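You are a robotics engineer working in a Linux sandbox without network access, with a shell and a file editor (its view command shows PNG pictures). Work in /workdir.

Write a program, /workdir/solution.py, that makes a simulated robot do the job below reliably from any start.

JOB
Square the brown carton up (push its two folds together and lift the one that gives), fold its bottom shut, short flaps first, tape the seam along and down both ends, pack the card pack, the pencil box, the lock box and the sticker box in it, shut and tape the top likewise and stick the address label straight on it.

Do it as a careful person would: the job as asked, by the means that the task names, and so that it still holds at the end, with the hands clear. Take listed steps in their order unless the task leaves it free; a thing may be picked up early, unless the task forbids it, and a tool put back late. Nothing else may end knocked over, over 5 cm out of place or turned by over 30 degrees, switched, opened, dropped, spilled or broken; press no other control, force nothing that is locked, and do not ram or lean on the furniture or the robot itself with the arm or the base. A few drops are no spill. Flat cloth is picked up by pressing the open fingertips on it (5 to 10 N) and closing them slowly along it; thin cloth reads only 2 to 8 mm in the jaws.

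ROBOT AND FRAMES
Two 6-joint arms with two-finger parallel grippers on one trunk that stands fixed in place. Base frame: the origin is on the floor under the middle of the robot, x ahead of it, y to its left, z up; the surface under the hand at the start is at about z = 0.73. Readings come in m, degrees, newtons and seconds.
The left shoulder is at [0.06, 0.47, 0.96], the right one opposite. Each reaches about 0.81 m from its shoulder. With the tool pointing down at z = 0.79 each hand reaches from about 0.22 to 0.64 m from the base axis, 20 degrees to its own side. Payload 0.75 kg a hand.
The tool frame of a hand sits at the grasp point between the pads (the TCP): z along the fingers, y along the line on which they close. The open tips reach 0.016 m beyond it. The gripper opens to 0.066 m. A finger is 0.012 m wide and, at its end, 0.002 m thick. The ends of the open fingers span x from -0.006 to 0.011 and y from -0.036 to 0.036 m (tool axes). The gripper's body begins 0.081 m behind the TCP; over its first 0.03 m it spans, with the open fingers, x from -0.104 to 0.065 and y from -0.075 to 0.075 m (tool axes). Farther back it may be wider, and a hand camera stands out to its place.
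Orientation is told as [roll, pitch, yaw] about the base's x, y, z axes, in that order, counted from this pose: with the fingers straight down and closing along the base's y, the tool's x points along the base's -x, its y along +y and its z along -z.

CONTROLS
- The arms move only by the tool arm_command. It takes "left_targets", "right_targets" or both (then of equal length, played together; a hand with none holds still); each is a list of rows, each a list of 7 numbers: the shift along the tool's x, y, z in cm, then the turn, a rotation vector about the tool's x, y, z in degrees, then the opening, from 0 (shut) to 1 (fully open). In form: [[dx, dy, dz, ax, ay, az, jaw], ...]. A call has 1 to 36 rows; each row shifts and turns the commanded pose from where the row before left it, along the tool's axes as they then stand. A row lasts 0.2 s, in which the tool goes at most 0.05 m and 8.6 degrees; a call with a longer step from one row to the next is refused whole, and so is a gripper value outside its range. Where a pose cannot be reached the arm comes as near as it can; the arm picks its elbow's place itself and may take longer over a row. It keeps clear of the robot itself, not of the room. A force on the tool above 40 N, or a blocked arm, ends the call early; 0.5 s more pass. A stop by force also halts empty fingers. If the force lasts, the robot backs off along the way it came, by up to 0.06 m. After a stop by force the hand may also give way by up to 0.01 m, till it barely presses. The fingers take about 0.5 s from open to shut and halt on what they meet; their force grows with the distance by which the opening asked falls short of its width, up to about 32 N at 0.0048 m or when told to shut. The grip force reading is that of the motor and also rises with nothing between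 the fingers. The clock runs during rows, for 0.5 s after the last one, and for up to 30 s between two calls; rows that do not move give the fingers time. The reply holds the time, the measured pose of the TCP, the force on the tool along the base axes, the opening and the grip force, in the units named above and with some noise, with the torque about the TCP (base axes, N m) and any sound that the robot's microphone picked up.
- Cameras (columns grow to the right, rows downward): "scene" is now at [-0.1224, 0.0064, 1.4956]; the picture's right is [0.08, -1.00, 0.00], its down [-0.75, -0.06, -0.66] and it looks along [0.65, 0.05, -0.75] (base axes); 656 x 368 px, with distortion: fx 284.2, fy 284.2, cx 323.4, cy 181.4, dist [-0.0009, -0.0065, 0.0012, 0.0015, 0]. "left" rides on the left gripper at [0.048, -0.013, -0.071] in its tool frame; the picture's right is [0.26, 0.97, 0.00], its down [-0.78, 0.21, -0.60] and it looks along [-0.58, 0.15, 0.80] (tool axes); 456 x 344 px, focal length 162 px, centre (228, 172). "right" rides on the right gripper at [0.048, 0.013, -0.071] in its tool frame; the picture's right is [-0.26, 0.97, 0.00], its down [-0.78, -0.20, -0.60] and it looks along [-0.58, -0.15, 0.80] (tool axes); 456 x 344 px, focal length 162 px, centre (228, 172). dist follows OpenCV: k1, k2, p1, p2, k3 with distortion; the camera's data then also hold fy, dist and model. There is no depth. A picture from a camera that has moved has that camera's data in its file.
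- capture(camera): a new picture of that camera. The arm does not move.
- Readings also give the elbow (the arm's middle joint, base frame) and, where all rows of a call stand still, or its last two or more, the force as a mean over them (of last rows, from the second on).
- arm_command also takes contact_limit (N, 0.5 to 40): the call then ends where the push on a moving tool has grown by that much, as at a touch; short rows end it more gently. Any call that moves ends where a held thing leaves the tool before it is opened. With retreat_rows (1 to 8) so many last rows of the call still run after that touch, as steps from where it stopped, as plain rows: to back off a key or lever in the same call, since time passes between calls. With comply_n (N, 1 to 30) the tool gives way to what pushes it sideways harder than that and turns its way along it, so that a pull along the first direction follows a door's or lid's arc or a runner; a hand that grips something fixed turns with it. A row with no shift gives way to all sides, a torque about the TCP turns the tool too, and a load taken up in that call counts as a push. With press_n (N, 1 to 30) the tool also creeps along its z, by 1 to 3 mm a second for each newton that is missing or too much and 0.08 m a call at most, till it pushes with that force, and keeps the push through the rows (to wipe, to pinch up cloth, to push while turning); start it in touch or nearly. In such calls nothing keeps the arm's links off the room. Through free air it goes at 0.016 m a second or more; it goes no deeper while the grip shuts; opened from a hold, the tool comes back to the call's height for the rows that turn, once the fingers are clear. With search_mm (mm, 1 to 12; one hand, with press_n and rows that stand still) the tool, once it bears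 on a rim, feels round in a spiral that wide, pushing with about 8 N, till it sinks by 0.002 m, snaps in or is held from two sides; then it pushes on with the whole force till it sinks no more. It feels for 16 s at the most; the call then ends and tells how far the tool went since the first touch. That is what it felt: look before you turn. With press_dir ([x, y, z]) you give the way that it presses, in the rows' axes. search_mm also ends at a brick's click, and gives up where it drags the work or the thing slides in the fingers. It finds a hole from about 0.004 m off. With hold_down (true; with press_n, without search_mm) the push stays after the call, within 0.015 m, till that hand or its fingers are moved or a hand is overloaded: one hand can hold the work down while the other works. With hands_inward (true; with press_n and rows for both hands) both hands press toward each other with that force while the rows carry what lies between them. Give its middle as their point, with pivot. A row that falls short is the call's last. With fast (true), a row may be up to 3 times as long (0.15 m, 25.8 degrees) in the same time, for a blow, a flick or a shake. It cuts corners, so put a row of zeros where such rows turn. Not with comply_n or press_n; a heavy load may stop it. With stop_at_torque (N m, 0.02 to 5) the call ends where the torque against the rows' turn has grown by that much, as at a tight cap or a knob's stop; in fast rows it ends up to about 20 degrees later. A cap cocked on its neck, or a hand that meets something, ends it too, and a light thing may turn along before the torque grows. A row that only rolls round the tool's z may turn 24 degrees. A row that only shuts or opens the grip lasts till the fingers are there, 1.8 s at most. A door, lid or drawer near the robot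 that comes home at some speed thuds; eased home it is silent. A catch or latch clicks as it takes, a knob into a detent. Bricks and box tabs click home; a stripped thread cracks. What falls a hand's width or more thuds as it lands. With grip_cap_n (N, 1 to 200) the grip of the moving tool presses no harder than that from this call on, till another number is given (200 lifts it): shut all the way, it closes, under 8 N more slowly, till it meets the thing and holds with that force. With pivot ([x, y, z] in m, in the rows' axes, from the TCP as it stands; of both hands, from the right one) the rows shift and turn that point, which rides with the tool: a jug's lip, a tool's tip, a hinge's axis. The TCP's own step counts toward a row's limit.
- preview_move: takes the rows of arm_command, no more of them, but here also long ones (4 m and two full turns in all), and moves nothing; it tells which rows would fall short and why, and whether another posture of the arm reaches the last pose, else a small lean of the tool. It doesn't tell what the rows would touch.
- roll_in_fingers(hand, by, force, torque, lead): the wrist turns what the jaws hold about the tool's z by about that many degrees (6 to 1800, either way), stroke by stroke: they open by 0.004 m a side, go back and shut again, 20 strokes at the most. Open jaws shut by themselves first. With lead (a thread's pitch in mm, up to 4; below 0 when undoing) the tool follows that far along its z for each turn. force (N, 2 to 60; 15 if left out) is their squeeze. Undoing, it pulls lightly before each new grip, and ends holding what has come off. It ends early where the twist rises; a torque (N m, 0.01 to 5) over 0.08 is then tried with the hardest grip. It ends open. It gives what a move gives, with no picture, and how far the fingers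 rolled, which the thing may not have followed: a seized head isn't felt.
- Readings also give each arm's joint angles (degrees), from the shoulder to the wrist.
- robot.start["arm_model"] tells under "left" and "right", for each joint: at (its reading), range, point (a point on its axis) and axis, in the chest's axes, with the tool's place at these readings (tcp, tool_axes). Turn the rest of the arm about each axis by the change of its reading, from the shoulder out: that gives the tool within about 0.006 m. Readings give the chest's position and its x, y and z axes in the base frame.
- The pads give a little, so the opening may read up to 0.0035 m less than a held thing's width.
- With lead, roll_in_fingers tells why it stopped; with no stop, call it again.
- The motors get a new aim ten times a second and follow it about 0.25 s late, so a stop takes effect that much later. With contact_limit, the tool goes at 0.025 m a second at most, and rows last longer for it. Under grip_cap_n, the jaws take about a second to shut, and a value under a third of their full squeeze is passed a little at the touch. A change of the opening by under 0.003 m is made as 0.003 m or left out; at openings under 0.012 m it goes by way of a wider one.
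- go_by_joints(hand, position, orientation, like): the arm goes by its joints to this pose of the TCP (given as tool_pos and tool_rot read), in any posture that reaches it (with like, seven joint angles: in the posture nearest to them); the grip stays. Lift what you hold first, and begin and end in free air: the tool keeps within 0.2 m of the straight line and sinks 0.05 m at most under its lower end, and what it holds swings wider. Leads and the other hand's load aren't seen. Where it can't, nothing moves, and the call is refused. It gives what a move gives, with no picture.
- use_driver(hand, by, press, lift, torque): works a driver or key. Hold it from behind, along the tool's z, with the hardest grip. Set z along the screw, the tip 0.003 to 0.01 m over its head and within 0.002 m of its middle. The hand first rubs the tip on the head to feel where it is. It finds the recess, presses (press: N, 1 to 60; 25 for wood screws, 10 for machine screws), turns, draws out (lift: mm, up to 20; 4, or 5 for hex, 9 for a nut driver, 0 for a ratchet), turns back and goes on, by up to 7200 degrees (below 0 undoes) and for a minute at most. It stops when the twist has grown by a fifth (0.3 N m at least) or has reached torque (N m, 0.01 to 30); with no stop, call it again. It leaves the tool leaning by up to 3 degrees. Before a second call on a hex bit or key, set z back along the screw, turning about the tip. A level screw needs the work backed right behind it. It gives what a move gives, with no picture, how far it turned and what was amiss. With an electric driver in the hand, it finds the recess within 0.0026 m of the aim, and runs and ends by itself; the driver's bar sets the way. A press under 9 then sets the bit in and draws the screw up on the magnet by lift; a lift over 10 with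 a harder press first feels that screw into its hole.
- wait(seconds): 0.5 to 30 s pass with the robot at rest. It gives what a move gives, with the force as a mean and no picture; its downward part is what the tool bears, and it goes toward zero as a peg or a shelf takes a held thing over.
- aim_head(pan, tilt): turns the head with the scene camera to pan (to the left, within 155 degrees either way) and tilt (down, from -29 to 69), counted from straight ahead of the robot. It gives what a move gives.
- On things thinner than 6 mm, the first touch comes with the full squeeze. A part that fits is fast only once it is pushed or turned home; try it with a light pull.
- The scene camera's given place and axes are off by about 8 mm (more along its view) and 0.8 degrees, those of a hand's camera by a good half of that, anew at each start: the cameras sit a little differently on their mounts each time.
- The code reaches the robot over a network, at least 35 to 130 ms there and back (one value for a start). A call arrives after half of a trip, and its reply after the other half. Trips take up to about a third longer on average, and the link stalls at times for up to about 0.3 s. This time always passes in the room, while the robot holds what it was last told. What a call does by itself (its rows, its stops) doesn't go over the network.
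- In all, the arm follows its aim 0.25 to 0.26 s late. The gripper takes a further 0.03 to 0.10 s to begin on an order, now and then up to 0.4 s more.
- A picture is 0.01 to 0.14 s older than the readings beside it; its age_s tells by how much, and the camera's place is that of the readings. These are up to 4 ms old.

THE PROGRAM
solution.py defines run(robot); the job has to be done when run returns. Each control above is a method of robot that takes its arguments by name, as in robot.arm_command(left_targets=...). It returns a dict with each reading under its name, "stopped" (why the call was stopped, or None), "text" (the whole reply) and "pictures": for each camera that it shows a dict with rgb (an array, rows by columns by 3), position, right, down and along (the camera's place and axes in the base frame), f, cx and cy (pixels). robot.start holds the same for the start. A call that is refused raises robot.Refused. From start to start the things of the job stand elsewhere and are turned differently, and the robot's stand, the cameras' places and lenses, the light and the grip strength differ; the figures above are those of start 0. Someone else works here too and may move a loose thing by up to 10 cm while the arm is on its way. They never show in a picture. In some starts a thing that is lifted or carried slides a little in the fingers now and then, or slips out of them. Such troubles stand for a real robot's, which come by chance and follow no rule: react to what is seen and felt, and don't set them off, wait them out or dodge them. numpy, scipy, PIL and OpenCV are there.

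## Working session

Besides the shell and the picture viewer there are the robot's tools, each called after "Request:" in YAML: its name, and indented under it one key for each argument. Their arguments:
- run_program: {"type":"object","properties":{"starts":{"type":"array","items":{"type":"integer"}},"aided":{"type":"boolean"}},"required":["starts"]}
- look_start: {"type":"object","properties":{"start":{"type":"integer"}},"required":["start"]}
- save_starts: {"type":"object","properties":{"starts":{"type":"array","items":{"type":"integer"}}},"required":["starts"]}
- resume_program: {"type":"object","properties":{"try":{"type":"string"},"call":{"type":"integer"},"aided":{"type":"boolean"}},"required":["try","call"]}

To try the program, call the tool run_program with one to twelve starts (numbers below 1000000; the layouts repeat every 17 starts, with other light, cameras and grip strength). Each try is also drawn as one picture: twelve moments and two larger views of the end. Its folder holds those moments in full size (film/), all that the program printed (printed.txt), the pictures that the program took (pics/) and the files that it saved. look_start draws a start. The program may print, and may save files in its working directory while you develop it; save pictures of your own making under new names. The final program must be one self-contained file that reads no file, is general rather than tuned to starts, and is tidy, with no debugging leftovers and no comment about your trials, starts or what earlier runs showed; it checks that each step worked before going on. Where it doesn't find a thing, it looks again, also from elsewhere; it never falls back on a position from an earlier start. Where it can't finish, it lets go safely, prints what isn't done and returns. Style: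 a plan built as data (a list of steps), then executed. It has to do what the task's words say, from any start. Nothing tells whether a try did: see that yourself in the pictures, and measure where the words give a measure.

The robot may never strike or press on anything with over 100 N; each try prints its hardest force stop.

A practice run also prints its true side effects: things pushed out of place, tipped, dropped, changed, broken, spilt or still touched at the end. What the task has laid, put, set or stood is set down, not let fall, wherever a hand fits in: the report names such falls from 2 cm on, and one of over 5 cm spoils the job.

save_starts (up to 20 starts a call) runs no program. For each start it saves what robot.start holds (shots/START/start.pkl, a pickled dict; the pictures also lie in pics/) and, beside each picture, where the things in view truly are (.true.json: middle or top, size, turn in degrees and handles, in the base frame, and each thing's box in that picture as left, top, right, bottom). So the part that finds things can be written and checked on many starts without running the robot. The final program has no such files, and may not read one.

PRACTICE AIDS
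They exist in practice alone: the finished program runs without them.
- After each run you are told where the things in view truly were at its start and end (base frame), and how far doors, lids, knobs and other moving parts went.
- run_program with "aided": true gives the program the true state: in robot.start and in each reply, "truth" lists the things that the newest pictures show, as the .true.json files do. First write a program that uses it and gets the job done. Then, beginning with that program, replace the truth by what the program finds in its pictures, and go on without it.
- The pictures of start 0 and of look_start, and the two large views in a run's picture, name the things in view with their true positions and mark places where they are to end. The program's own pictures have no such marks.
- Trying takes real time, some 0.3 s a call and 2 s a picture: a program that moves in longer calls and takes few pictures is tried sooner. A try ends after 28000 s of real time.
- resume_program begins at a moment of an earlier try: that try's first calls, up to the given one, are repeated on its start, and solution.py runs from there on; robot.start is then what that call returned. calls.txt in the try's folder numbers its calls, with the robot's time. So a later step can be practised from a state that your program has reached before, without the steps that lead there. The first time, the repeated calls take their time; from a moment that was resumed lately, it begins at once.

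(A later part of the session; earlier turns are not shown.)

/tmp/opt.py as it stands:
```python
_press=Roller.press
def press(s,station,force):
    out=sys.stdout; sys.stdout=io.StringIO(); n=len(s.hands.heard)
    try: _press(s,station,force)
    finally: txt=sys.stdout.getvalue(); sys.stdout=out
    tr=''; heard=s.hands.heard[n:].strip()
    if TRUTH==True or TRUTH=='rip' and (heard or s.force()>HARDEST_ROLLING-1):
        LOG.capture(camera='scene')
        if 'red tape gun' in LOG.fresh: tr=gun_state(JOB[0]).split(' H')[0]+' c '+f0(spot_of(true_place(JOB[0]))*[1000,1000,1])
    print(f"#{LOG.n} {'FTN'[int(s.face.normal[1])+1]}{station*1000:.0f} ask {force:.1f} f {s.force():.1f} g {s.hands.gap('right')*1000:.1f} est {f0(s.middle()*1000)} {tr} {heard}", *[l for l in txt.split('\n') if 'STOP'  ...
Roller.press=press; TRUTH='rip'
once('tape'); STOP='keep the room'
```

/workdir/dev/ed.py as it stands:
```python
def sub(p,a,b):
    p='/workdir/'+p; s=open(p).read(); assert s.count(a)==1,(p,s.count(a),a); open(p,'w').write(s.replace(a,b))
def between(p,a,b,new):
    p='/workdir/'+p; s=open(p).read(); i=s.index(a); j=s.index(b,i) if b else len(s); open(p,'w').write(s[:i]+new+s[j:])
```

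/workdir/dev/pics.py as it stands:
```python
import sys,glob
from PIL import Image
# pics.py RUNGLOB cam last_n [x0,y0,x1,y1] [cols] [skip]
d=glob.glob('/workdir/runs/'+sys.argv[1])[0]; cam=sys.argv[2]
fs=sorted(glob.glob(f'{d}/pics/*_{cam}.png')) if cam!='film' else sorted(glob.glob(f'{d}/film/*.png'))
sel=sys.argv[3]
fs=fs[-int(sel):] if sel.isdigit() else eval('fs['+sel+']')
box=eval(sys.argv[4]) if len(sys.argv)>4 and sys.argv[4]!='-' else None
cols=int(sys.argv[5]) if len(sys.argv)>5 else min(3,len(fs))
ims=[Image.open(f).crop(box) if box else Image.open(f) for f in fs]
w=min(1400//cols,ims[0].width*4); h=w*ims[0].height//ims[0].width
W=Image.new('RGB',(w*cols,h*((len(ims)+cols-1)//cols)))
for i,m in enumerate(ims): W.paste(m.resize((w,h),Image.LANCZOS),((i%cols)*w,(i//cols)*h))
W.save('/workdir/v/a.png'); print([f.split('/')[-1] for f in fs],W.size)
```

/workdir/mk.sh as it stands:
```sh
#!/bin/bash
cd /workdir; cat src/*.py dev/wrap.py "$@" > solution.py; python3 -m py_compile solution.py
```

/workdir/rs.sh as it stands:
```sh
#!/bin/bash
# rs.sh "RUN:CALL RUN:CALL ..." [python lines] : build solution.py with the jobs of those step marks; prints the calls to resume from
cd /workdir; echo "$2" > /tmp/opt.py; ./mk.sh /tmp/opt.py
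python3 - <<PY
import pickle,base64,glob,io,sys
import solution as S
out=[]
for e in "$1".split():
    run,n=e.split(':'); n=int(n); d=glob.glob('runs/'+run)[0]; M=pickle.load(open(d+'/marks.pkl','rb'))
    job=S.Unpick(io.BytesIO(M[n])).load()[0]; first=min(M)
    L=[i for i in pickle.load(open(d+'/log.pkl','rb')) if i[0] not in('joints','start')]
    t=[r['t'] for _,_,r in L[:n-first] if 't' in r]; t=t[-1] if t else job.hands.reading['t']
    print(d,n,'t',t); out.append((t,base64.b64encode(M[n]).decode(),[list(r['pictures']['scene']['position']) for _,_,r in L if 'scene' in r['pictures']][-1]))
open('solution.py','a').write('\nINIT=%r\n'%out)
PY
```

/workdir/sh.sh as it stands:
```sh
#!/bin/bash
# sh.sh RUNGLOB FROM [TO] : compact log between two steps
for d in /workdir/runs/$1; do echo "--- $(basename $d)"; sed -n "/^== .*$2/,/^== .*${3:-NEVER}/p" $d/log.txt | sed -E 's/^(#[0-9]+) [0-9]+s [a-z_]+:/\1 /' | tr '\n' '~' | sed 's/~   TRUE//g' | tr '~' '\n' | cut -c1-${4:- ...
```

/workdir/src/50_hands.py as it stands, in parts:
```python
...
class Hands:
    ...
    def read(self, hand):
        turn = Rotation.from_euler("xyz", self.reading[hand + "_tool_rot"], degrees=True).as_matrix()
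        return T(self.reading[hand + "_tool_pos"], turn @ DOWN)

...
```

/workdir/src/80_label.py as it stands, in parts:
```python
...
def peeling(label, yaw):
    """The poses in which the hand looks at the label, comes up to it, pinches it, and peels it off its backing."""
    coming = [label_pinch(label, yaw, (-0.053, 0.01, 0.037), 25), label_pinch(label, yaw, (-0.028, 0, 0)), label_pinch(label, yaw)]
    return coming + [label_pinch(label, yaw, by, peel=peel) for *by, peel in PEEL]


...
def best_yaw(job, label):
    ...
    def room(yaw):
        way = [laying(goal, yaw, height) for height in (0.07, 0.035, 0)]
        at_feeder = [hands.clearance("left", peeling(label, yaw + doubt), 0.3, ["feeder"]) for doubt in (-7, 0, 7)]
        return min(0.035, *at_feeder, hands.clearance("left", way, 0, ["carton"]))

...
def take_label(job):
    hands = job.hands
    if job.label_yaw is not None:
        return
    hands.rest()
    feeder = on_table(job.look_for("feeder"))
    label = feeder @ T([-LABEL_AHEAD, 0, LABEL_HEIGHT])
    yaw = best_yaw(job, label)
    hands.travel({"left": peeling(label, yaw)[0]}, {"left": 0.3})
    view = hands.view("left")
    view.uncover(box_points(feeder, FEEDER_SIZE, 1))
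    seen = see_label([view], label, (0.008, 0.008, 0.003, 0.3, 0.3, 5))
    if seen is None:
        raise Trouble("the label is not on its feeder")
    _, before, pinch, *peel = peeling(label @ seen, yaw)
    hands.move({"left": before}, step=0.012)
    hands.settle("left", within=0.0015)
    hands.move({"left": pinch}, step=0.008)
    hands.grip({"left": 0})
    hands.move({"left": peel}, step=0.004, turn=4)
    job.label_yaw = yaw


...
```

View /workdir/v/a.png

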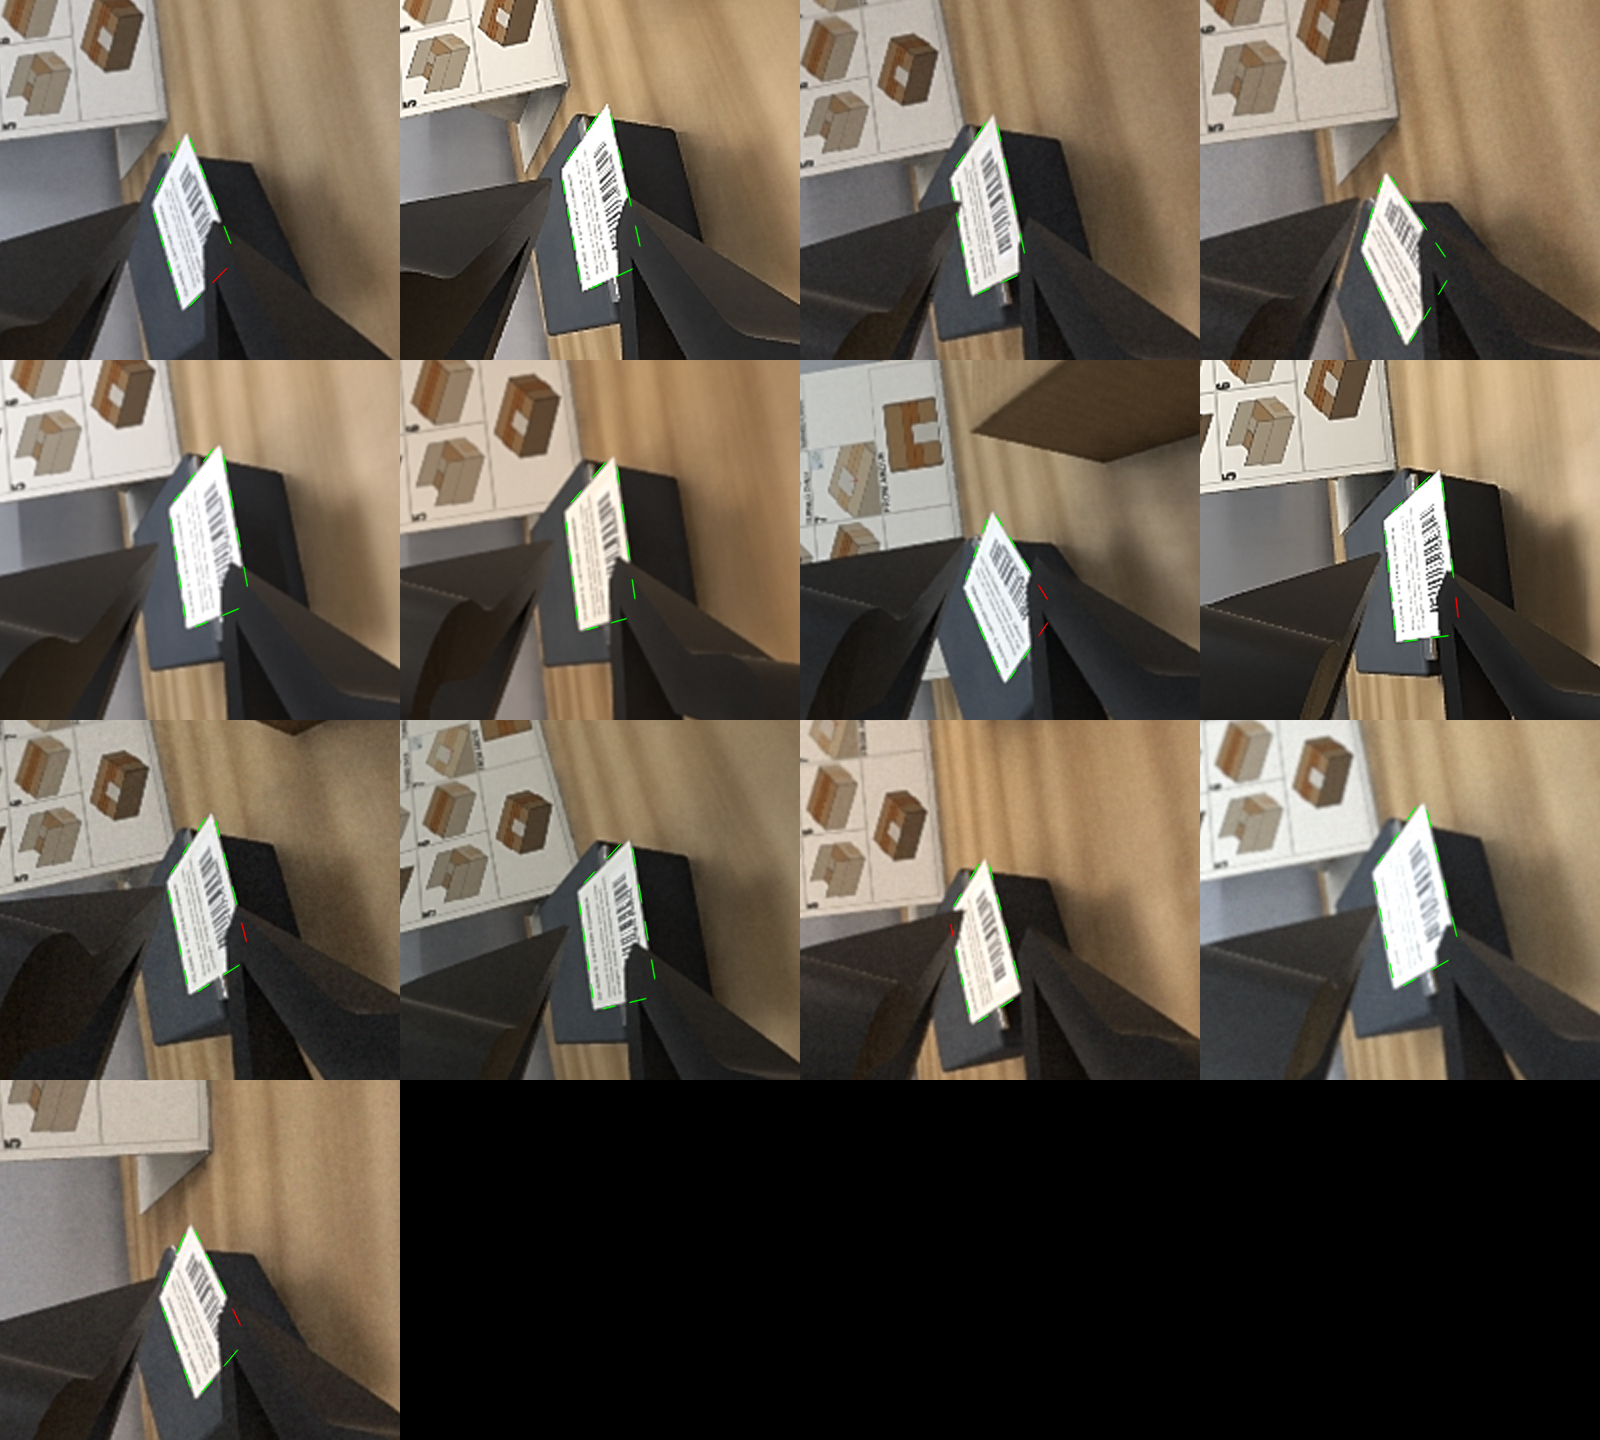

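```bash
cd /workdir && python3 - <<'E'
exec(open('/workdir/dev/ed.py').read())
sub('src/80_label.py','peeling(label, yaw + doubt), 0.3, ["feeder"])','peeling(label, yaw + doubt), 0.5, ["feeder"])')
sub('src/80_label.py','{"left": peeling(label, yaw)[0]}, {"left": 0.3})','{"left": peeling(label, yaw)[0]}, {"left": 0.5})')
E
cat src/74_fold.py; ./sh.sh '121_start58' 'stand it' NEVER 170 | head -70
```

```text
# ---------------------------------------------------------------- folding the flaps

SLACK, HOLD_DOWN, TRAPPING, ANCHORED = 0.014, 14.0, 34.0, -15.0
BRACING = {"left": (0.5, HOLD_DOWN), "right": (1.0, 8.0)}  # the share of the other hand's push that a hand meets, and how it presses down


def pinch_flaps(job, *flaps):
    """Takes these flaps between the fingertips: long ones firmly, short ones lightly."""
    hands, carton = job.hands, job.carton
    holds = {FLAP_HANDS[flap]: flap_pinch(place_of(carton), flap, carton.flaps[flap], carton.skew, firm=1 - flap % 2)[0] for flap in flaps}
    wide = 1 if flaps[0] % 2 else 0.7
    back = 0.066 if flaps == (2,) else 0.035
    hands.travel({hand: hands.hovering(hand, backed(hold, back), 0.02) for hand, hold in holds.items()}, {hand: wide for hand in holds})
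    if len(flaps) == 2:
        job.confirm_carton()
    hands.move(holds, step=0.012)
    hands.grip({hand: 0 for hand in holds}, 8 if flaps[0] % 2 else 200)
    if any(hands.gap(hand) < 0.001 for hand in holds):
        hands.grip({hand: wide for hand in holds})
        hands.move({hand: backed(hold, back + 0.015) for hand, hold in holds.items()})
        raise Trouble("a flap is not between the fingers")


def flap_push(flap, angle, way, firm):
    """A loose flap is pushed shut; a firmly pinched one is pressed down, which keeps the carton from sliding."""
    if flap == 0:
        return 8.5 * unit(way * (1 - firm) - 0.5 * Z) * np.interp(angle, (42, 50), (0, 1))
    return (7.5, 4.5)[flap % 2] * way * np.clip(0.3 + angle / 20, 0.3, 1) * (1 - firm) - 8 * (firm == 1) * Z


def swing_flaps(job, goals, firm=(0, 0), braced=None):
    """Turns flaps inward to these angles. Firm tells how the pinch begins and ends; braced is where the other hand holds the carton."""
    hands, place, paths, jaws, ends = job.hands, place_of(job.carton), {}, {}, {}
    count = 2 + int(max(*(abs(goal - job.carton.flaps[flap]) / 4 for flap, goal in goals.items()), 14 * (firm[0] - firm[1])))
    for flap, goal in goals.items():
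        hand = FLAP_HANDS[flap]
        for share in shares(count):
            angle, held = np.interp(share, (0, 1), (job.carton.flaps[flap], goal)), np.interp(share, (0, 1), firm)
            pose, way, jaw = ends[hand] = flap_pinch(place, flap, angle, slack=SLACK * (held < 1), firm=held)
            push = flap_push(flap, angle, way, held)
            paths.setdefault(hand, []).append(pressing(hand, pose, push))
            jaws.setdefault(hand, []).append(jaw * (held < 1))
            if braced is not None:
                against, down = BRACING[OTHER[hand]]
                paths.setdefault(OTHER[hand], []).append(pressing(OTHER[hand], braced, -against * push * [1, 1, 0] - down * Z))
    free = hands.play(paths, jaws, grip_cap_n=200)
    job.note_carton(flaps=tuple(goals.get(flap, angle) for flap, angle in enumerate(job.carton.flaps)))
    if not free or any((pose - hands.at(hand))[:3, 3] @ way > 0.022 for hand, (pose, way, _) in ends.items()):
        raise Trouble("a flap has jammed")


def hold_down(job, x, y):
    """Lays the left hand's finger on this place of the shut flaps, and presses there."""
    hands, place = job.hands, place_of(job.carton)
    hands.move({"left": [raised(hands.at("left"), 0.024), holding(place, x, y, 0.02), holding(place, x, y)]}, {"left": AJAR}, step=0.012)
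    hands.move({"left": pressing("left", holding(place, x, y), -HOLD_DOWN * Z)}, step=0.01)


def turn_by_short_flaps(job, goal):
    """Squares the carton and takes it to a spot, with a hand on each short flap."""
    start = job.carton
    pinch_flaps(job, 1, 3)
    upright = np.array(start.flaps) * [1, 0, 1, 0]
    states = [start._replace(skew=start.skew * (1 - share), flaps=start.flaps + (upright - start.flaps) * share) for share in shares(4)]
    states += [states[-1]._replace(spot=start.spot + (goal - start.spot) * share) for share in shares(10)]
    job.hands.move({FLAP_HANDS[flap]: [flap_pinch(place_of(state), flap, state.flaps[flap], state.skew)[0] for state in states] for flap in (1, 3)},
                   step=0.01, turn=4)
    job.note_carton(states[-1])


def straddle_short_flaps(job):
    """Sets a finger outside each short flap, however far these have sprung up."""
    hands, (left, _, right, _) = job.hands, job.carton.flaps
    holds = {FLAP_HANDS[flap]: flap_pinch(place_of(job.carton), flap, 15)[0] for flap in (1, 3)}
    hands.travel({hand: hands.hovering(hand, backed(hold, 0.035), 0.02) for hand, hold in holds.items()}, {hand: 1 for hand in holds})
    hands.move(holds, step=0.012)
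    job.note_carton(flaps=(left, 15, right, 15))


def fold_short_flaps(job):
    goal = job.chosen["working"]
    if job.creased and job.carton.flaps[0] > TRAPPING:
        return
    if job.creased:
        straddle_short_flaps(job)
    else:
        job.maybe = [job.carton._replace(spot=goal, skew=0.0)]
        turn_by_short_flaps(job, goal)
    job.creased = True
    job.maybe = [job.carton._replace(flaps=flaps) for flaps in ((0, 60, -5, 60), (20, 80, -5, 80), (46, 85, -5, 85), (46, 85, 46, 85))]
    for angle in (30, 102):
        swing_flaps(job, {1: angle, 3: angle})


def trap_short_flaps(job):
    """The right hand keeps both short flaps down until the left long flap is over them, and then holds the carton by the other."""
    hands, place = job.hands, place_of(job.carton)
    near, way, _ = flap_pinch(place, 1, 104, slack=-0.022)
    leaving = [raised(flap_pinch(place, 3, angle, slack=SLACK)[0], up) for angle, up in ((70, 0.015), (40, 0.05))]
    hands.move({"left": pressing("left", near, 4 * way), "right": [*leaving, toggle(place, 0.045, -0.02, 0.1)]}, {"left": 0}, step=0.02)
    hands.grip({"right": 1})
    hands.move({"right": [pressing("right", toggle(place, 0.045, y, z), -force * Z) for y, z, force in
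                          ((-0.02, 0.05, 0), (-0.018, -0.008, 4), (0, -0.014, 6))]}, step=0.008)
    hands.move({"left": raised(backed(near, 0.07), 0.045)}, step=0.02)
    pinch_flaps(job, 0)
    swing_flaps(job, {0: 42}, (1, 1))
    hands.grip({"right": 0.3})
    hands.move({"right": [toggle(place, *way) for way in TOGGLE_OUT]}, step=0.012, turn=5)
    pinch_flaps(job, 2)
    swing_flaps(job, {2: ANCHORED}, (1, 1))
    for angle, firm in ((50, (1, 1)), (62, (1, 0)), (88, (0, 0))):
        swing_flaps(job, {0: angle}, firm, flap_pinch(place, 2, ANCHORED, firm=1)[0])


def touch_long_flaps(job):
    """Sets a fingertip on each of the long flaps that have sprung up."""
    holds = {FLAP_HANDS[flap]: flap_pinch(place_of(job.carton), flap, job.carton.flaps[flap], slack=SLACK) for flap in (0, 2)}
    job.hands.travel({hand: raised(pose, 0.05) for hand, (pose, _, _) in holds.items()}, {hand: jaw for hand, (_, _, jaw) in holds.items()})
    job.hands.move({hand: pose for hand, (pose, _, _) in holds.items()}, step=0.01)
    swing_flaps(job, {0: 88})


def fold_long_flaps(job):
    """Ends with the left hand holding both long flaps down."""
    hands, place, sprung = job.hands, place_of(job.carton), job.carton.flaps[0] > TRAPPING
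    (touch_long_flaps if sprung else trap_short_flaps)(job)
    brace = holding(place, 0.025, 0.086, lean=40)
    hands.move({"left": pressing("left", brace, -HOLD_DOWN * Z)}, {"left": AJAR}, step=0.006)
    if not sprung:
        swing_flaps(job, {2: -5}, (1, 0), brace)
    for angle in (max(30, job.carton.flaps[2]), 88):
        swing_flaps(job, {2: angle}, braced=brace)
    hands.move({"right": pressing("right", straddling(place), -11 * Z)}, {"right": 0.62}, step=0.008, turn=4)
    job.see_carton(flaps=1)
    hold_down(job, -0.018, 0.04)
    hands.move({"right": [straddling(place), raised(straddling(place), 0.06)]}, step=0.015)
    hands.rest("right")
    views = [hands.view(name) for name in ("scene", "right")]
    (shut, carton), (sprung, _) = (carton_fit(views, job.carton._replace(flaps=(88, 90, angle, 90)), flaps=(3, 1, 4, 1)) for angle in (88, 53))
    if shut < max(0.4, sprung - 0.03):
        raise Trouble("the long flaps are not shut")
    job.note_carton(carton, flaps=SHUT)
    job.held_shut = True


--- 121_start58
== 121 [5] stand it bottom up
#122 travel r 291,-206,931 e 1,-1,-2 F 3,1,-0 g 66.0 | 
#124 move r 321,-200,874 e 1,0,-0 F -3,-3,2 g 66.0 | 
#125 stand_up r 324,-202,900 e 4,-1,3 F -0,-0,-4 g 3.0 | 
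#126 move r 447,-120,983 e 1,-2,-2 F -9,-4,-3 g 2.4 | 
#127 move r 452,-124,963 e 7,-4,8 F 5,-1,12 g 2.7 | 
#128 grip r 448,-121,955 e 2,-1,-1 F 2,0,2 g 39.6 | 
#129 move r 453,-143,1013 e 2,0,-3 F -1,0,-4 g 39.6 | 
#130 travel r 349,-361,995 e 2,-1,1 F 4,2,1 g 39.6 |   BW=110 FTF=2 RW=70 at 366,-112,931 yaw 11
   OWN at 372,-116,11 skew -22 flaps -1,1,-1,1
== 134 [6] fold the bottom's short flaps
#135 travel l 350,-5,1019 e -2,1,-0 F -6,10,-3 g 65.7 | r 391,-223,1019 e 0,1,0 F -4,-4,-2 g 65.7 | 
#137 move l 352,-9,966 e 0,2,1 F -4,6,0 g 65.7 | r 393,-222,965 e 1,-1,0 F 1,1,2 g 65.7 | 
#138 grip l 352,-10,964 e -0,1,-1 F -2,3,0 g 3.6 | r 392,-221,962 e -0,-1,-2 F 3,1,5 g 3.6 | 
#139 move l 279,-53,963 e -3,1,-1 F -5,11,-0 g 3.3 | r 460,-178,964 e 2,-1,-0 F -7,-6,-2 g 3.3 | 
#140 swing_flaps l 312,-71,958 e -8,-0,-1 F 1,-7,4 g 31.5 | r 431,-160,959 e 12,-13,-0 F 5,-2,3 g 32.1 | 
#141 swing_flaps l 325,-85,903 e -0,-1,6 F 2,-4,4 g 36.9 | r 413,-148,905 e 0,1,2 F -8,-3,3 g 36.9 |   LBF=111 LW=89 RBF=107 at 361,-114,851 yaw 53
   OWN at 370,-115,55 skew 0 flaps -1,102,-1,102
== 142 [7] fold the bottom's long flaps
#143 move l 315,-76,886 e 0,-0,3 F 3,-8,0 g 0.0 | r 407,-95,1006 e 0,2,-2 F 6,6,1 g 37.5 | 
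#144 grip r 408,-96,1006 e 1,1,-1 F 0,1,1 g 66.0 | 
#145 move r 389,-89,883 e 2,1,3 F 3,1,5 g 66.0 | 
#146 move l 276,-48,985 e -1,2,-5 F 2,-6,-0 g 0.0 | 
#147 travel l 324,15,1011 e -0,1,-1 F -3,6,-2 g 45.9 | 
#148 move l 337,4,961 e -0,1,-1 F 0,-0,3 g 45.9 | 
#149 grip l 338,5,959 e -0,2,-2 F -1,2,4 g 2.7 | 
#150 swing_flaps l 313,-30,946 e 1,4,-1 F -3,12,0 g 3.0 | 
#151 grip r 387,-91,879 e 0,-1,-1 F -0,-1,2 g 20.1 | 
#152 move r 400,-150,1026 e 1,1,-3 F -0,-0,-4 g 20.1 | 
#153 travel r 385,-220,1024 e 2,1,-1 F 1,0,2 g 46.2 | 
#154 move r 387,-220,938 e 2,0,-1 F 1,-0,1 g 46.2 | 
#155 grip r 386,-221,936 e 2,-1,-3 F 2,-0,4 g 2.4 | 
#156 swing_flaps r 379,-229,932 e 5,3,6 F 5,4,4 g 2.7 | 
#157 swing_flaps l 309,-40,938 e 5,-4,21 F 1,4,11 g 2.4 | r 379,-229,931 e 5,2,6 F 5,4,5 g 2.7 | 
#158 swing_flaps l 315,-37,947 e 14,7,19 F 2,6,14 g 42.0 | r 379,-233,931 e 4,-4,3 F -1,-4,3 g 3.3 | 
   STOP stopped in row 8 (left hand): the force on the tool passed its limit at 44 N (the readings are from after the 
#159 swing_flaps l 315,-41,953 e 0,0,0 F -2,4,4 g 42.0 | r 379,-244,929 e 0,0,0 F 0,1,4 g 3.0 | 
Trouble in the step 'fold the bottom's long flaps': a flap has jammed at trouble BBF=30 FBF=-7 FTF=16 LBF=80 LW=87 RBF=89 at 354,-132,850 yaw 58
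#161 move l 316,-41,953 e 0,-0,0 F 0,1,2 g 41.4 | r 379,-244,929 e -1,0,-0 F -0,0,0 g 26.1 | 
#162 move l 320,-23,1002 e -1,-1,-6 F -0,0,-3 g 40.5 | r 374,-251,986 e 0,0,-2 F -0,-0,-3 g 26.1 | 
#163 travel l 348,361,998 e 1,0,5 F 5,-2,1 g 40.5 | 
#165 travel r 346,-360,993 e -1,1,-1 F 5,2,2 g 26.1 |  recovered BBF=25 FTF=5 LBF=78 LW=87 RBF=88 at 353,-134,851 yaw 59
   OWN at 357,-134,58 skew 0 flaps 23,75,-2,54 0.122 False
== 170 [6] fold the bottom's short flaps
#171 travel l 267,-81,1019 e -5,-2,1 F -3,5,-2 g 66.0 | r 440,-185,1018 e -1,2,-0 F -7,-4,-2 g 66.0 | 
#172 move l 280,-86,966 e 0,0,2 F -5,11,-2 g 66.0 | r 435,-183,961 e 0,0,-3 F 4,1,2 g 66.0 | 
#173 swing_flaps l 309,-92,951 e 2,1,-8 F 5,-14,2 g 33.0 | r 408,-165,958 e -1,-1,-2 F -1,-1,2 g 33.3 | 
#174 swing_flaps l 315,-106,902 e 4,-1,6 F 2,-7,4 g 35.1 | r 400,-164,905 e -1,2,2 F -7,-4,2 g 36.0 |   BBF=25 FTF=4 LBF=112 LW=87 RBF=104 at 355,-134,851 yaw 59
   OWN at 357,-134,58 skew 0 flaps 23,102,-2,102
== 175 [7] fold the bottom's long flaps
#176 move l 303,-99,886 e 3,-1,3 F 3,-8,0 g 0.0 | r 393,-113,1007 e -0,1,-1 F 5,4,-0 g 36.3 | 
#177 grip r 393,-113,1006 e -1,1,-1 F -1,-1,-1 g 66.0 | 
#178 move r 399,-110,909 e 26,-2,28 F 12,-1,24 g 66.0 | 
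#179 move l 261,-73,982 e -1,1,-8 F 0,-2,-3 g 0.0 | 
#180 travel l 283,-41,1007 e -1,-0,1 F -2,9,-2 g 45.9 | 
#181 move l 305,-40,958 e -0,0,0 F -0,-0,2 g 45.9 | 
#182 grip l 307,-39,958 e 2,2,1 F -1,-2,8 g 3.3 | 
#183 swing_flaps l 298,-53,949 e 2,3,2 F -2,14,-0 g 2.4 | 
#184 grip r 388,-113,893 e 16,-5,12 F 7,-1,14 g 19.8 | 
#185 move r 388,-170,1027 e 0,-1,-3 F 0,1,-4 g 19.8 | 
#186 travel r 377,-241,1024 e 1,0,-1 F 5,5,2 g 46.8 | 
#187 move r 378,-240,941 e 2,-1,2 F -1,-2,7 g 45.9 | 
#188 grip r 378,-239,937 e 1,-0,-2 F -0,0,1 g 0.0 | 
#189 grip r 377,-241,936 e 1,-2,-3 F 1,-1,3 g 45.6 | 
#190 move r 376,-241,1019 e 1,-0,-1 F -1,-0,-3 g 45.9 | 
Trouble in the step 'fold the bottom's long flaps': a flap is not between the fingers at trouble BBF=42 BTF=2 FBF=17 FTF=6 LBF=88 LW=88 RBF=88 at 351,-122,851 yaw 61
#192 move l 297,-55,949 e -0,-1,-0 F 1,-6,1 g 26.7 | r 376,-242,1020 e 0,-1,1 F -2,-1,-4 g 45.9 | 
#193 move l 276,-60,996 e -1,-0,-7 F 2,-12,0 g 26.7 | r 375,-242,1079 e -0,1,-1 F -2,-1,-3 g 45.9 | 
#194 travel l 348,363,995 e 1,2,1 F 4,-2,1 g 26.7 | 
```

```bash
cd /workdir && for s in 52 53 54 55 57 58 59 60 61 62 63 65; do echo "s$s" $(grep -A1 -m1 "^== .*bottom's long" runs/121_start$s/log.txt | head -0); ./sh.sh "121_start$s" "bottom's long" 'take the tape' 200 | grep swing_flaps | head -5 | sed -n '1p;3,5p' | sed 's/swing_flaps//' ; done; cat src/60_holds.py
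```

```text
s52
#141  l 314,-24,948 e -2,-0,1 F -4,14,1 g 3.1 | 
#148  l 311,-32,938 e 3,-5,20 F 1,4,11 g 2.5 | r 398,-213,934 e 4,2,9 F 5,5,7 g 2.5 | 
#149  l 317,-29,946 e 13,6,17 F 4,3,10 g 40.0 | r 399,-217,933 e 5,-5,7 F -1,-4,5 g 3.1 | 
#150  l 315,-34,924 e 5,-2,18 F 1,2,14 g 38.9 | r 399,-218,933 e 5,-2,9 F 0,-1,8 g 3.1 | 
s53
#142  l 349,-28,946 e -0,1,-0 F -2,10,0 g 2.9 | 
#149  l 344,-35,937 e 4,-5,21 F 0,3,11 g 2.5 | r 400,-229,937 e 5,2,13 F 2,4,10 g 2.6 | 
#150  l 350,-34,940 e 14,7,12 F 5,1,9 g 39.7 | r 398,-232,937 e 3,-3,11 F -4,-4,5 g 2.7 | 
#151  l 350,-35,924 e 8,1,20 F 2,5,18 g 40.1 | r 398,-232,937 e 3,-1,12 F -1,-1,11 g 2.7 | 
s54
#128  l 332,-21,946 e 4,4,-0 F -1,8,-0 g 2.9 | 
#135  l 324,-30,937 e 6,-6,20 F 2,3,10 g 2.4 | r 358,-225,934 e 3,6,8 F 3,3,9 g 2.6 | 
#136  l 331,-29,943 e 18,7,15 F 2,4,12 g 40.8 | r 357,-227,934 e 1,3,6 F -0,-1,6 g 2.9 | 
#137  l 329,-31,926 e 11,0,20 F 1,4,16 g 40.1 | r 356,-227,934 e 2,4,8 F 1,0,9 g 2.9 | 
s55
#117  l 313,-33,947 e 1,0,0 F -2,10,1 g 3.0 | 
#124  l 309,-42,938 e 5,-6,21 F 2,2,11 g 2.5 | r 379,-229,937 e 5,3,11 F 5,4,7 g 2.5 | 
#125  l 318,-35,947 e 18,9,19 F 2,8,15 g 39.0 | r 379,-232,937 e 4,-4,9 F -3,-6,6 g 3.2 | 
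#126  l 314,-42,924 e 9,-1,19 F 1,2,15 g 38.5 | r 379,-233,936 e 4,-1,11 F 3,-0,10 g 3.0 | 
s57
#123  l 314,-16,945 e 2,2,-1 F -2,11,0 g 2.4 | 
#130  l 309,-25,938 e 6,-5,19 F 1,5,11 g 2.4 | r 378,-216,932 e 4,1,7 F 5,2,6 g 2.4 | 
#131  l 310,-28,938 e 9,1,9 F 6,-4,8 g 41.3 | r 377,-217,932 e 2,-3,5 F -1,-3,1 g 2.4 | 
#132  l 312,-29,926 e 6,-3,19 F 1,4,18 g 40.3 | r 377,-218,931 e 2,-2,6 F 0,-1,8 g 2.4 | 
s58
#150  l 313,-30,946 e 1,4,-1 F -3,12,0 g 3.0 | 
#157  l 309,-40,938 e 5,-4,21 F 1,4,11 g 2.4 | r 379,-229,931 e 5,2,6 F 5,4,5 g 2.7 | 
#158  l 315,-37,947 e 14,7,19 F 2,6,14 g 42.0 | r 379,-233,931 e 4,-4,3 F -1,-4,3 g 3.3 | 
#159  l 315,-41,953 e 0,0,0 F -2,4,4 g 42.0 | r 379,-244,929 e 0,0,0 F 0,1,4 g 3.0 | 
s59
#117  l 349,-12,947 e -1,2,1 F -3,11,-0 g 2.7 | 
#124  l 344,-21,938 e 4,-6,21 F 0,0,10 g 2.4 | r 399,-215,933 e 4,2,8 F 3,2,6 g 2.4 | 
#125  l 351,-19,942 e 15,7,14 F 4,2,7 g 39.9 | r 399,-217,932 e 4,-3,5 F -0,-2,2 g 2.4 | 
#126  l 350,-21,923 e 8,0,18 F 2,0,13 g 38.7 | r 399,-218,931 e 4,-2,6 F 1,-0,4 g 2.4 | 
s60
#122  l 314,-17,947 e 2,1,0 F -2,9,0 g 2.9 | 
#129  l 311,-25,938 e 7,-4,20 F 2,3,10 g 2.4 | r 378,-211,935 e 4,6,10 F 3,3,10 g 2.5 | 
#130  l 314,-24,938 e 14,5,9 F 5,-1,8 g 41.3 | r 378,-212,935 e 3,2,8 F 0,-1,9 g 2.7 | 
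#131  l 315,-26,926 e 10,1,20 F 1,5,18 g 40.1 | r 376,-215,934 e 2,2,9 F -2,-2,12 g 2.7 | 
s61
#119  l 320,-13,946 e -0,1,-1 F -2,11,-1 g 2.5 | 
#126  l 313,-22,937 e 2,-8,19 F 0,2,11 g 2.5 | r 367,-214,933 e 3,3,7 F 4,4,6 g 2.5 | 
#127  l 321,-20,941 e 14,4,12 F 5,-1,9 g 41.4 | r 366,-216,933 e 0,-1,5 F -2,-2,5 g 2.5 | 
#128  l 320,-22,924 e 8,-1,17 F 3,3,15 g 40.6 | r 366,-217,932 e 1,-0,7 F -0,-0,9 g 2.5 | 
s62
#122  l 329,5,948 e 1,-0,2 F -1,8,1 g 2.8 | 
#129  l 321,-3,940 e 3,-9,21 F 2,0,10 g 2.4 | r 359,-199,937 e 4,2,12 F 3,3,9 g 2.4 | 
#130  l 329,0,944 e 16,6,14 F 2,6,13 g 40.9 | r 358,-201,937 e 1,-2,9 F -3,-3,7 g 2.8 | 
#131  l 327,-2,926 e 9,-0,19 F -1,6,16 g 40.3 | r 357,-202,937 e 2,-1,11 F -1,0,10 g 2.8 | 
s63
#117  l 306,-7,946 e 0,1,-1 F -2,11,1 g 2.7 | 
#124  l 304,-15,938 e 7,-4,18 F 0,3,11 g 2.3 | r 387,-198,934 e 3,3,10 F 4,4,6 g 2.3 | 
#125  l 309,-14,939 e 13,5,10 F 4,0,7 g 40.2 | r 387,-199,934 e 2,-1,8 F 0,-3,7 g 2.7 | 
#126  l 308,-18,927 e 8,-1,20 F -1,6,19 g 39.0 | r 385,-203,933 e 1,-2,9 F -3,-3,10 g 2.7 | 
s65
#119  l 352,-11,947 e 3,2,0 F -3,11,0 g 2.6 | 
#126  l 347,-20,939 e 7,-5,22 F 1,2,10 g 2.4 | r 399,-215,935 e 4,2,10 F 4,1,8 g 2.4 | 
#127  l 350,-21,941 e 14,4,13 F 1,2,7 g 39.6 | r 399,-217,934 e 3,-3,8 F -4,-5,2 g 2.4 | 
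#128  l 351,-24,927 e 9,-3,22 F 1,2,16 g 38.4 | r 399,-219,932 e 4,-3,7 F 1,-2,5 g 2.4 | 
# ---------------------------------------------------------------- where the hands go on the carton

END = {"left": 1.0, "right": -1.0}
DIAGONAL, AJAR = 36.0, 0.12
TIP_CORNER = (-0.006, 0, 0.016)
ROLLER, ROLLER_RADIUS = np.array([0.136, -0.051, 0]), 0.0135
GUN_HANGING = T([-0.05, -0.018, -0.002], Ry(-41) @ DOWN @ Rz(180))


def fold_touch(flat, hand, y, z, lean):
    """Both fingertips against one fold of the flat carton. With their heels on the table, the lean sets how high they meet it."""
    heel = 0.015 * np.sin(np.radians(lean)) + (hand == "left") * np.interp(lean, (17, 27), (0, 0.005))
    return flat @ tip([0, y, max(z, heel)], Rz(-90 * END[hand]) @ Ry(-lean) @ DOWN, TIP_CORNER)


def opening(flat, angle, roll, leans, force):
    """Both hands pushing on the folds while the carton opens to this angle, rolled over its right lower crease."""
    crease = np.array([-HALF_LONG, BOARD])
    left = crease + (2 * HALF_LONG + BOARD) * Rz(roll)[:2, 0] - [0, 0.002 - roll * 0.0003]
    right = crease + (2 * HALF_WIDE + BOARD) * Rz(180 - angle + roll)[:2, 0] - [0, 0.006 - roll * 0.0003]
    push = flat[:3, :3] @ [0, *unit(left - right) * force]
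    pushes = -push * [1, 1, 0] - (0.15 * force + np.interp(angle, (16, 35), (2.5, 0))) * Z, push
    return {hand: (fold_touch(flat, hand, *point, lean), push) for hand, point, lean, push in zip(SIDE, (left, right), leans, pushes)}


def roof_pinch(skew, pitch=30):
    """The right hand on the upper bottom flap of the lying carton, in the carton's place; the flap bends with the pitch."""
    hinge = (HALF_WIDE + BOARD / 2) * Rz(skew)[:, 0] + [0, -0.005, LONG_HINGE]
    return T(hinge, Ry(pitch)) @ T((FLAP - 0.012) * Z, Ry(90) @ Rz(25) @ pointing(X, -Z))


def flap_pinch(place, flap, angle, skew=0.0, slack=0.0, firm=0.0):
    """The outer fingertip on a flap, whose end clears the inner finger by the slack; in a firm pinch the fingers lie along it.

    Gives the pose, the way that the finger pushes, and the jaws' opening.
    """
    along, reach, tilt, leans = {0: (-0.086, 0.05, -12 - 18 * firm, (25, 6, 22, 40, 40)),
                                 2: (-0.012 - 0.06 * firm, 0.056 - 0.031 * firm, 0, (25, 6, 20, 28, 28))}.get(flap, (0, 0.054, 0, (30, 6, 24, 43, 48)))
    lean = np.interp(angle, (-40, 0, 45, 90, 115), leans) * (1 - firm) - angle * firm
    across = np.radians(min(abs(angle + lean), 90))
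    gap = BOARD * np.cos(across) + (FLAP - reach) * np.sin(across) + slack
    hinge = place @ T(turn=Rz(90 * flap - 90)) @ T([along, (HALF_WIDE, HALF_LONG)[flap % 2], (LONG_HINGE, SHORT_HINGE)[flap % 2]], Rz(skew))
    pose = hinge @ tip(Rx(angle) @ [0, BOARD, reach], Rx(-lean) @ Ry(tilt) @ DOWN, (0, gap / 2, 0.016))
    return pose @ T(turn=Rz(180 * (flap > 0))), -hinge[:3, :3] @ Rx(angle) @ Y, gap / WIDE_OPEN


def toggle(place, x, y, z, lean=33, away=0):
    """The right hand's open fingers over both short flaps, leaning over the right wall."""
    return place @ tip([x, y, SHORT_HINGE + z], Rx(away) @ Ry(-lean) @ DOWN)


def straddling(place):
    """The right hand's open fingers, one on each long flap."""
    return place @ tip([0, -0.012, LID], Rz(-90) @ DOWN)


def holding(place, x, y, z=0.0, lean=72):
    """The left hand's lower finger on the shut flaps: either steep, on its tip, or flat, on its back. In between, its tip digs in."""
    return place @ tip([x, y, LID + z + 0.004 * (lean > 60)], Rz(-90) @ Rx(-lean) @ Ry(-12) @ DOWN, (0, AJAR * WIDE_OPEN / 2, 0.016))


def item_grip(turn, pitch, along=0.0, height=0.005):
    """The fingers on the long sides of a box, in the box's place."""
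    return T(turn=Rz(turn)) @ tip([along, 0, height + 0.006 * abs(np.sin(np.radians(pitch)))], Ry(pitch) @ DOWN)


def stack_place(place, y, height):
    """The place of a box in the carton, so far along the seam; its x leads toward the middle."""
    return place @ T([0, y, 2 * BOARD - ON_BOTTOM + height], Rz(-90 * np.sign(y)))


def spreading(place, hand, angle):
    """Shut fingers inside a long flap, pushing it outward to this angle; the left hand has the right flap."""
    side = place @ T(turn=Rz(90 + 90 * END[hand]))
    return side @ tip([HALF_WIDE, 0, LONG_HINGE] + Ry(-angle) @ [-0.004, 0, 0.058], Rx(12 - 12 * END[hand]) @ Ry(12) @ DOWN)


def gun_grip(roll):
    """The right hand on the gun's handle, so aslant that the handle's tail soon rests against the hand."""
    return T([-0.05, -0.017, -0.002], Rx(roll) @ Ry(-36) @ DOWN @ Rz(180))


def gun_at(place, y, z, raise_by, x=0.0):
    """The gun's place with its roller's middle there and its handle raised toward the near end."""
    turn = np.array([-Y, Z, -X]).T @ Rz(-raise_by)
    return place @ T(np.array([x, y, z]) - turn @ ROLLER, turn)


def corner_grip(line, hand, roll, pitch, off=0.0):
    """Open fingers round an upright edge of the carton; the line's x runs through two such edges."""
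    end = END[hand]
    turn = pointing(-end * X, end * Y)
    turn = turn if turn[2, 0] > 0 else turn @ Rz(180)
    return line @ T(turn=Rx(-roll)) @ T([end * 0.102, 0, 0], Rz(DIAGONAL - 45)) @ tip([end * off, 0, 0], Ry(-end * pitch) @ turn)
```

```bash
cd /workdir && ./rs.sh "121_start58:142 121_start55:109" "PROBE={'swing_flaps'}; once('fold'); STOP='take'" 2>&1 | tail -2; grep -m1 "bottom's long" runs/121_start55/log.txt
```

```text
runs/121_start58 142 t 269.6
runs/121_start55 109 t 228.5
== 109 [7] fold the bottom's long flaps
```

Request:
resume_program:
  try: "121_start58"
  call: 142
  aided: true

```text
start 58: the program ran to its end; ended at 313 s after 23 calls; force stops 1, the hardest at 44 N; side effects: parcel back bottom is still touched; parcel front bottom is still touched; picture: runs/125_start58/film.png
truly, at the start (base frame, m): brown carton middle [0.437, -0.225, 0.732], turned -90.0 degrees; card pack middle [0.388, -0.025, 0.742], turned -67.0 degrees; brown carton inside top [0.397, -0.225, 0.808], turned -90.0 degrees; pencil box middle [0.51, -0.033, 0.739], turned 86.0 degrees; lock box middle [0.345, 0.16, 0.746], turned -77.0 degrees; sticker box middle [0.44, 0.176, 0.744], turned -127.0 degrees; address label middle [0.58, 0.01, 0.806], turned -90.0 degrees; label feeder middle [0.633, 0.01, 0.767], turned -90.0 degrees; brown carton left bottom flap middle [0.357, -0.195, 0.738], turned to 0.0 degrees (shut 90.0, open 0.0); brown carton front bottom flap middle [0.353, -0.225, 0.732], turned to 0.0 degrees (shut 90.0, open 0.0); brown carton left wall middle [0.437, -0.195, 0.738], turned to 2.0 degrees (shut 90.0, open 0.0); brown carton back bottom flap middle [0.353, -0.375, 0.741], turned to 0.0 degrees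 (shut 90.0, open 0.0); brown carton back wall middle [0.437, -0.375, 0.741], turned to 178.0 degrees (shut 90.0, open 0.0); brown carton left top flap middle [0.517, -0.195, 0.738], turned to 0.0 degrees (shut 90.0, open 0.0); brown carton front top flap middle [0.521, -0.225, 0.732], turned to 0.0 degrees (shut 90.0, open 0.0); brown carton back top flap middle [0.521, -0.375, 0.741], turned to 0.0 degrees (shut 90.0, open 0.0)
truly, at the end (base frame, m): brown carton middle [0.311, -0.194, 0.848], turned -32.0 degrees; card pack middle [0.54, 0.235, 0.742], turned -178.0 degrees; brown carton inside top [0.351, -0.13, 0.89], turned -32.0 degrees; pencil box middle [0.491, 0.098, 0.739], turned 61.0 degrees; lock box middle [0.365, 0.249, 0.746], turned -180.0 degrees; sticker box middle [0.44, 0.176, 0.744], turned -127.0 degrees; address label middle [0.58, 0.01, 0.806], turned -90.0 degrees; brown carton front bottom flap middle [0.307, -0.2, 0.932], turned to -8.0 degrees (shut 90.0, open 0.0); brown carton left bottom flap middle [0.294, -0.096, 0.898], turned to 80.3 degrees (shut 90.0, open 0.0); brown carton back bottom flap middle [0.387, -0.085, 0.93], turned to 30.2 degrees (shut 90.0, open 0.0); brown carton right bottom flap middle [0.413, -0.167, 0.893], turned to 88.7 degrees (shut 90.0, open 0.0); brown carton left wall middle [0.264, -0.074, 0.85], turned to 87.4 degrees (shut 90.0, open 0.0); brown carton right wall middle [0.445, -0.188, 0.85], turned to 87.4 degrees (shut 90.0, open 0.0); brown carton back wall middle [0.398, -0.068, 0.851], turned to 92.6 degrees (shut 90.0, open 0.0); brown carton front top flap middle [0.317, -0.184, 0.766], turned to 16.3 degrees (shut 90.0, open 0.0); brown carton right top flap middle [0.445, -0.186, 0.77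], turned to 0.8 degrees (shut 90.0, open 0.0)
truly, parts that move: brown carton left bottom flap turns from 90 (shut) to 0 (open) degrees: 0 at the start, -2.7 to 111.9 on the way, 80.3 at the end; brown carton front bottom flap turns from 90 (shut) to 0 (open) degrees: 0 at the start, -12.1 to 0.5 on the way, -8 at the end; brown carton left wall turns from 90 (shut) to 0 (open) degrees: 2 at the start, 2 to 135 on the way, 87.4 at the end; brown carton back bottom flap turns from 90 (shut) to 0 (open) degrees: 0 at the start, -10.7 to 49.3 on the way, 30.2 at the end; brown carton back wall turns from 90 (shut) to 0 (open) degrees: 178 at the start, 45 to 178 on the way, 92.6 at the end; brown carton left top flap turns from 90 (shut) to 0 (open) degrees: 0 at the start, -0.5 to 0 on the way, -0.5 at the end; brown carton front top flap turns from 90 (shut) to 0 (open) degrees: 0 at the start, 0 to 16.4 on the way, 16.3 at the end; brown carton back top flap turns from 90 (shut) to 0 (open) degrees: 0 at the start, -0.6 to 1.8 on the way, 0.6 at the end
```

```bash
cd /workdir && ./sh.sh '125_*' "long" NEVER 200 | grep -E 'swing|STOP|Trouble'; python3 dev/pics.py '125_start58' scene 'slice(-6,None)' '(270,150,470,330)' 3
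```

```text
#150 swing_flaps l 313,-30,946 e 0,3,-1 F -2,13,0 g 3.0 |   BBF=38 FTF=2 LBF=105 LW=87 RBF=115 at 358,-112,881 yaw 55
#157 swing_flaps r 381,-229,933 e 6,2,8 F 5,4,6 g 2.7 |   BBF=37 FBF=-11 LBF=83 LW=88 RBF=88 at 362,-114,854 yaw 55
#159 swing_flaps l 309,-40,938 e 5,-4,21 F 1,3,10 g 2.4 | r 380,-229,933 e 6,2,8 F 6,4,6 g 2.7 |   BBF=49 FBF=-12 FTF=5 LBF=85 LW=88 RBF=88 at 361,-115,771 yaw 55
#161 swing_flaps l 315,-36,947 e 15,8,19 F 4,5,14 g 41.7 | r 379,-232,932 e 4,-4,5 F -3,-5,3 g 3.0 |   BBF=43 FBF=-8 FTF=10 LBF=84 LW=87 RBF=89 at 357,-120,851 yaw 57
   STOP stopped in row 8 (left hand): the force on the tool passed its limit at 44 N (the readings are from after the 
#163 swing_flaps l 316,-40,952 e 0,0,0 F -2,4,3 g 41.7 | r 379,-243,930 e 0,0,0 F 0,0,4 g 3.0 |   BBF=30 FBF=-8 FTF=16 LBF=80 LW=87 RBF=89 at 355,-131,850 yaw 58
Trouble a flap has jammed  BBF=30 FBF=-8 FTF=16 LBF=80 LW=87 RBF=89 at 355,-131,850 yaw 58
['181_scene.png', '188_scene.png', '190_scene.png', '192_scene.png', '194_scene.png', '195_scene.png'] (1398, 838)
```

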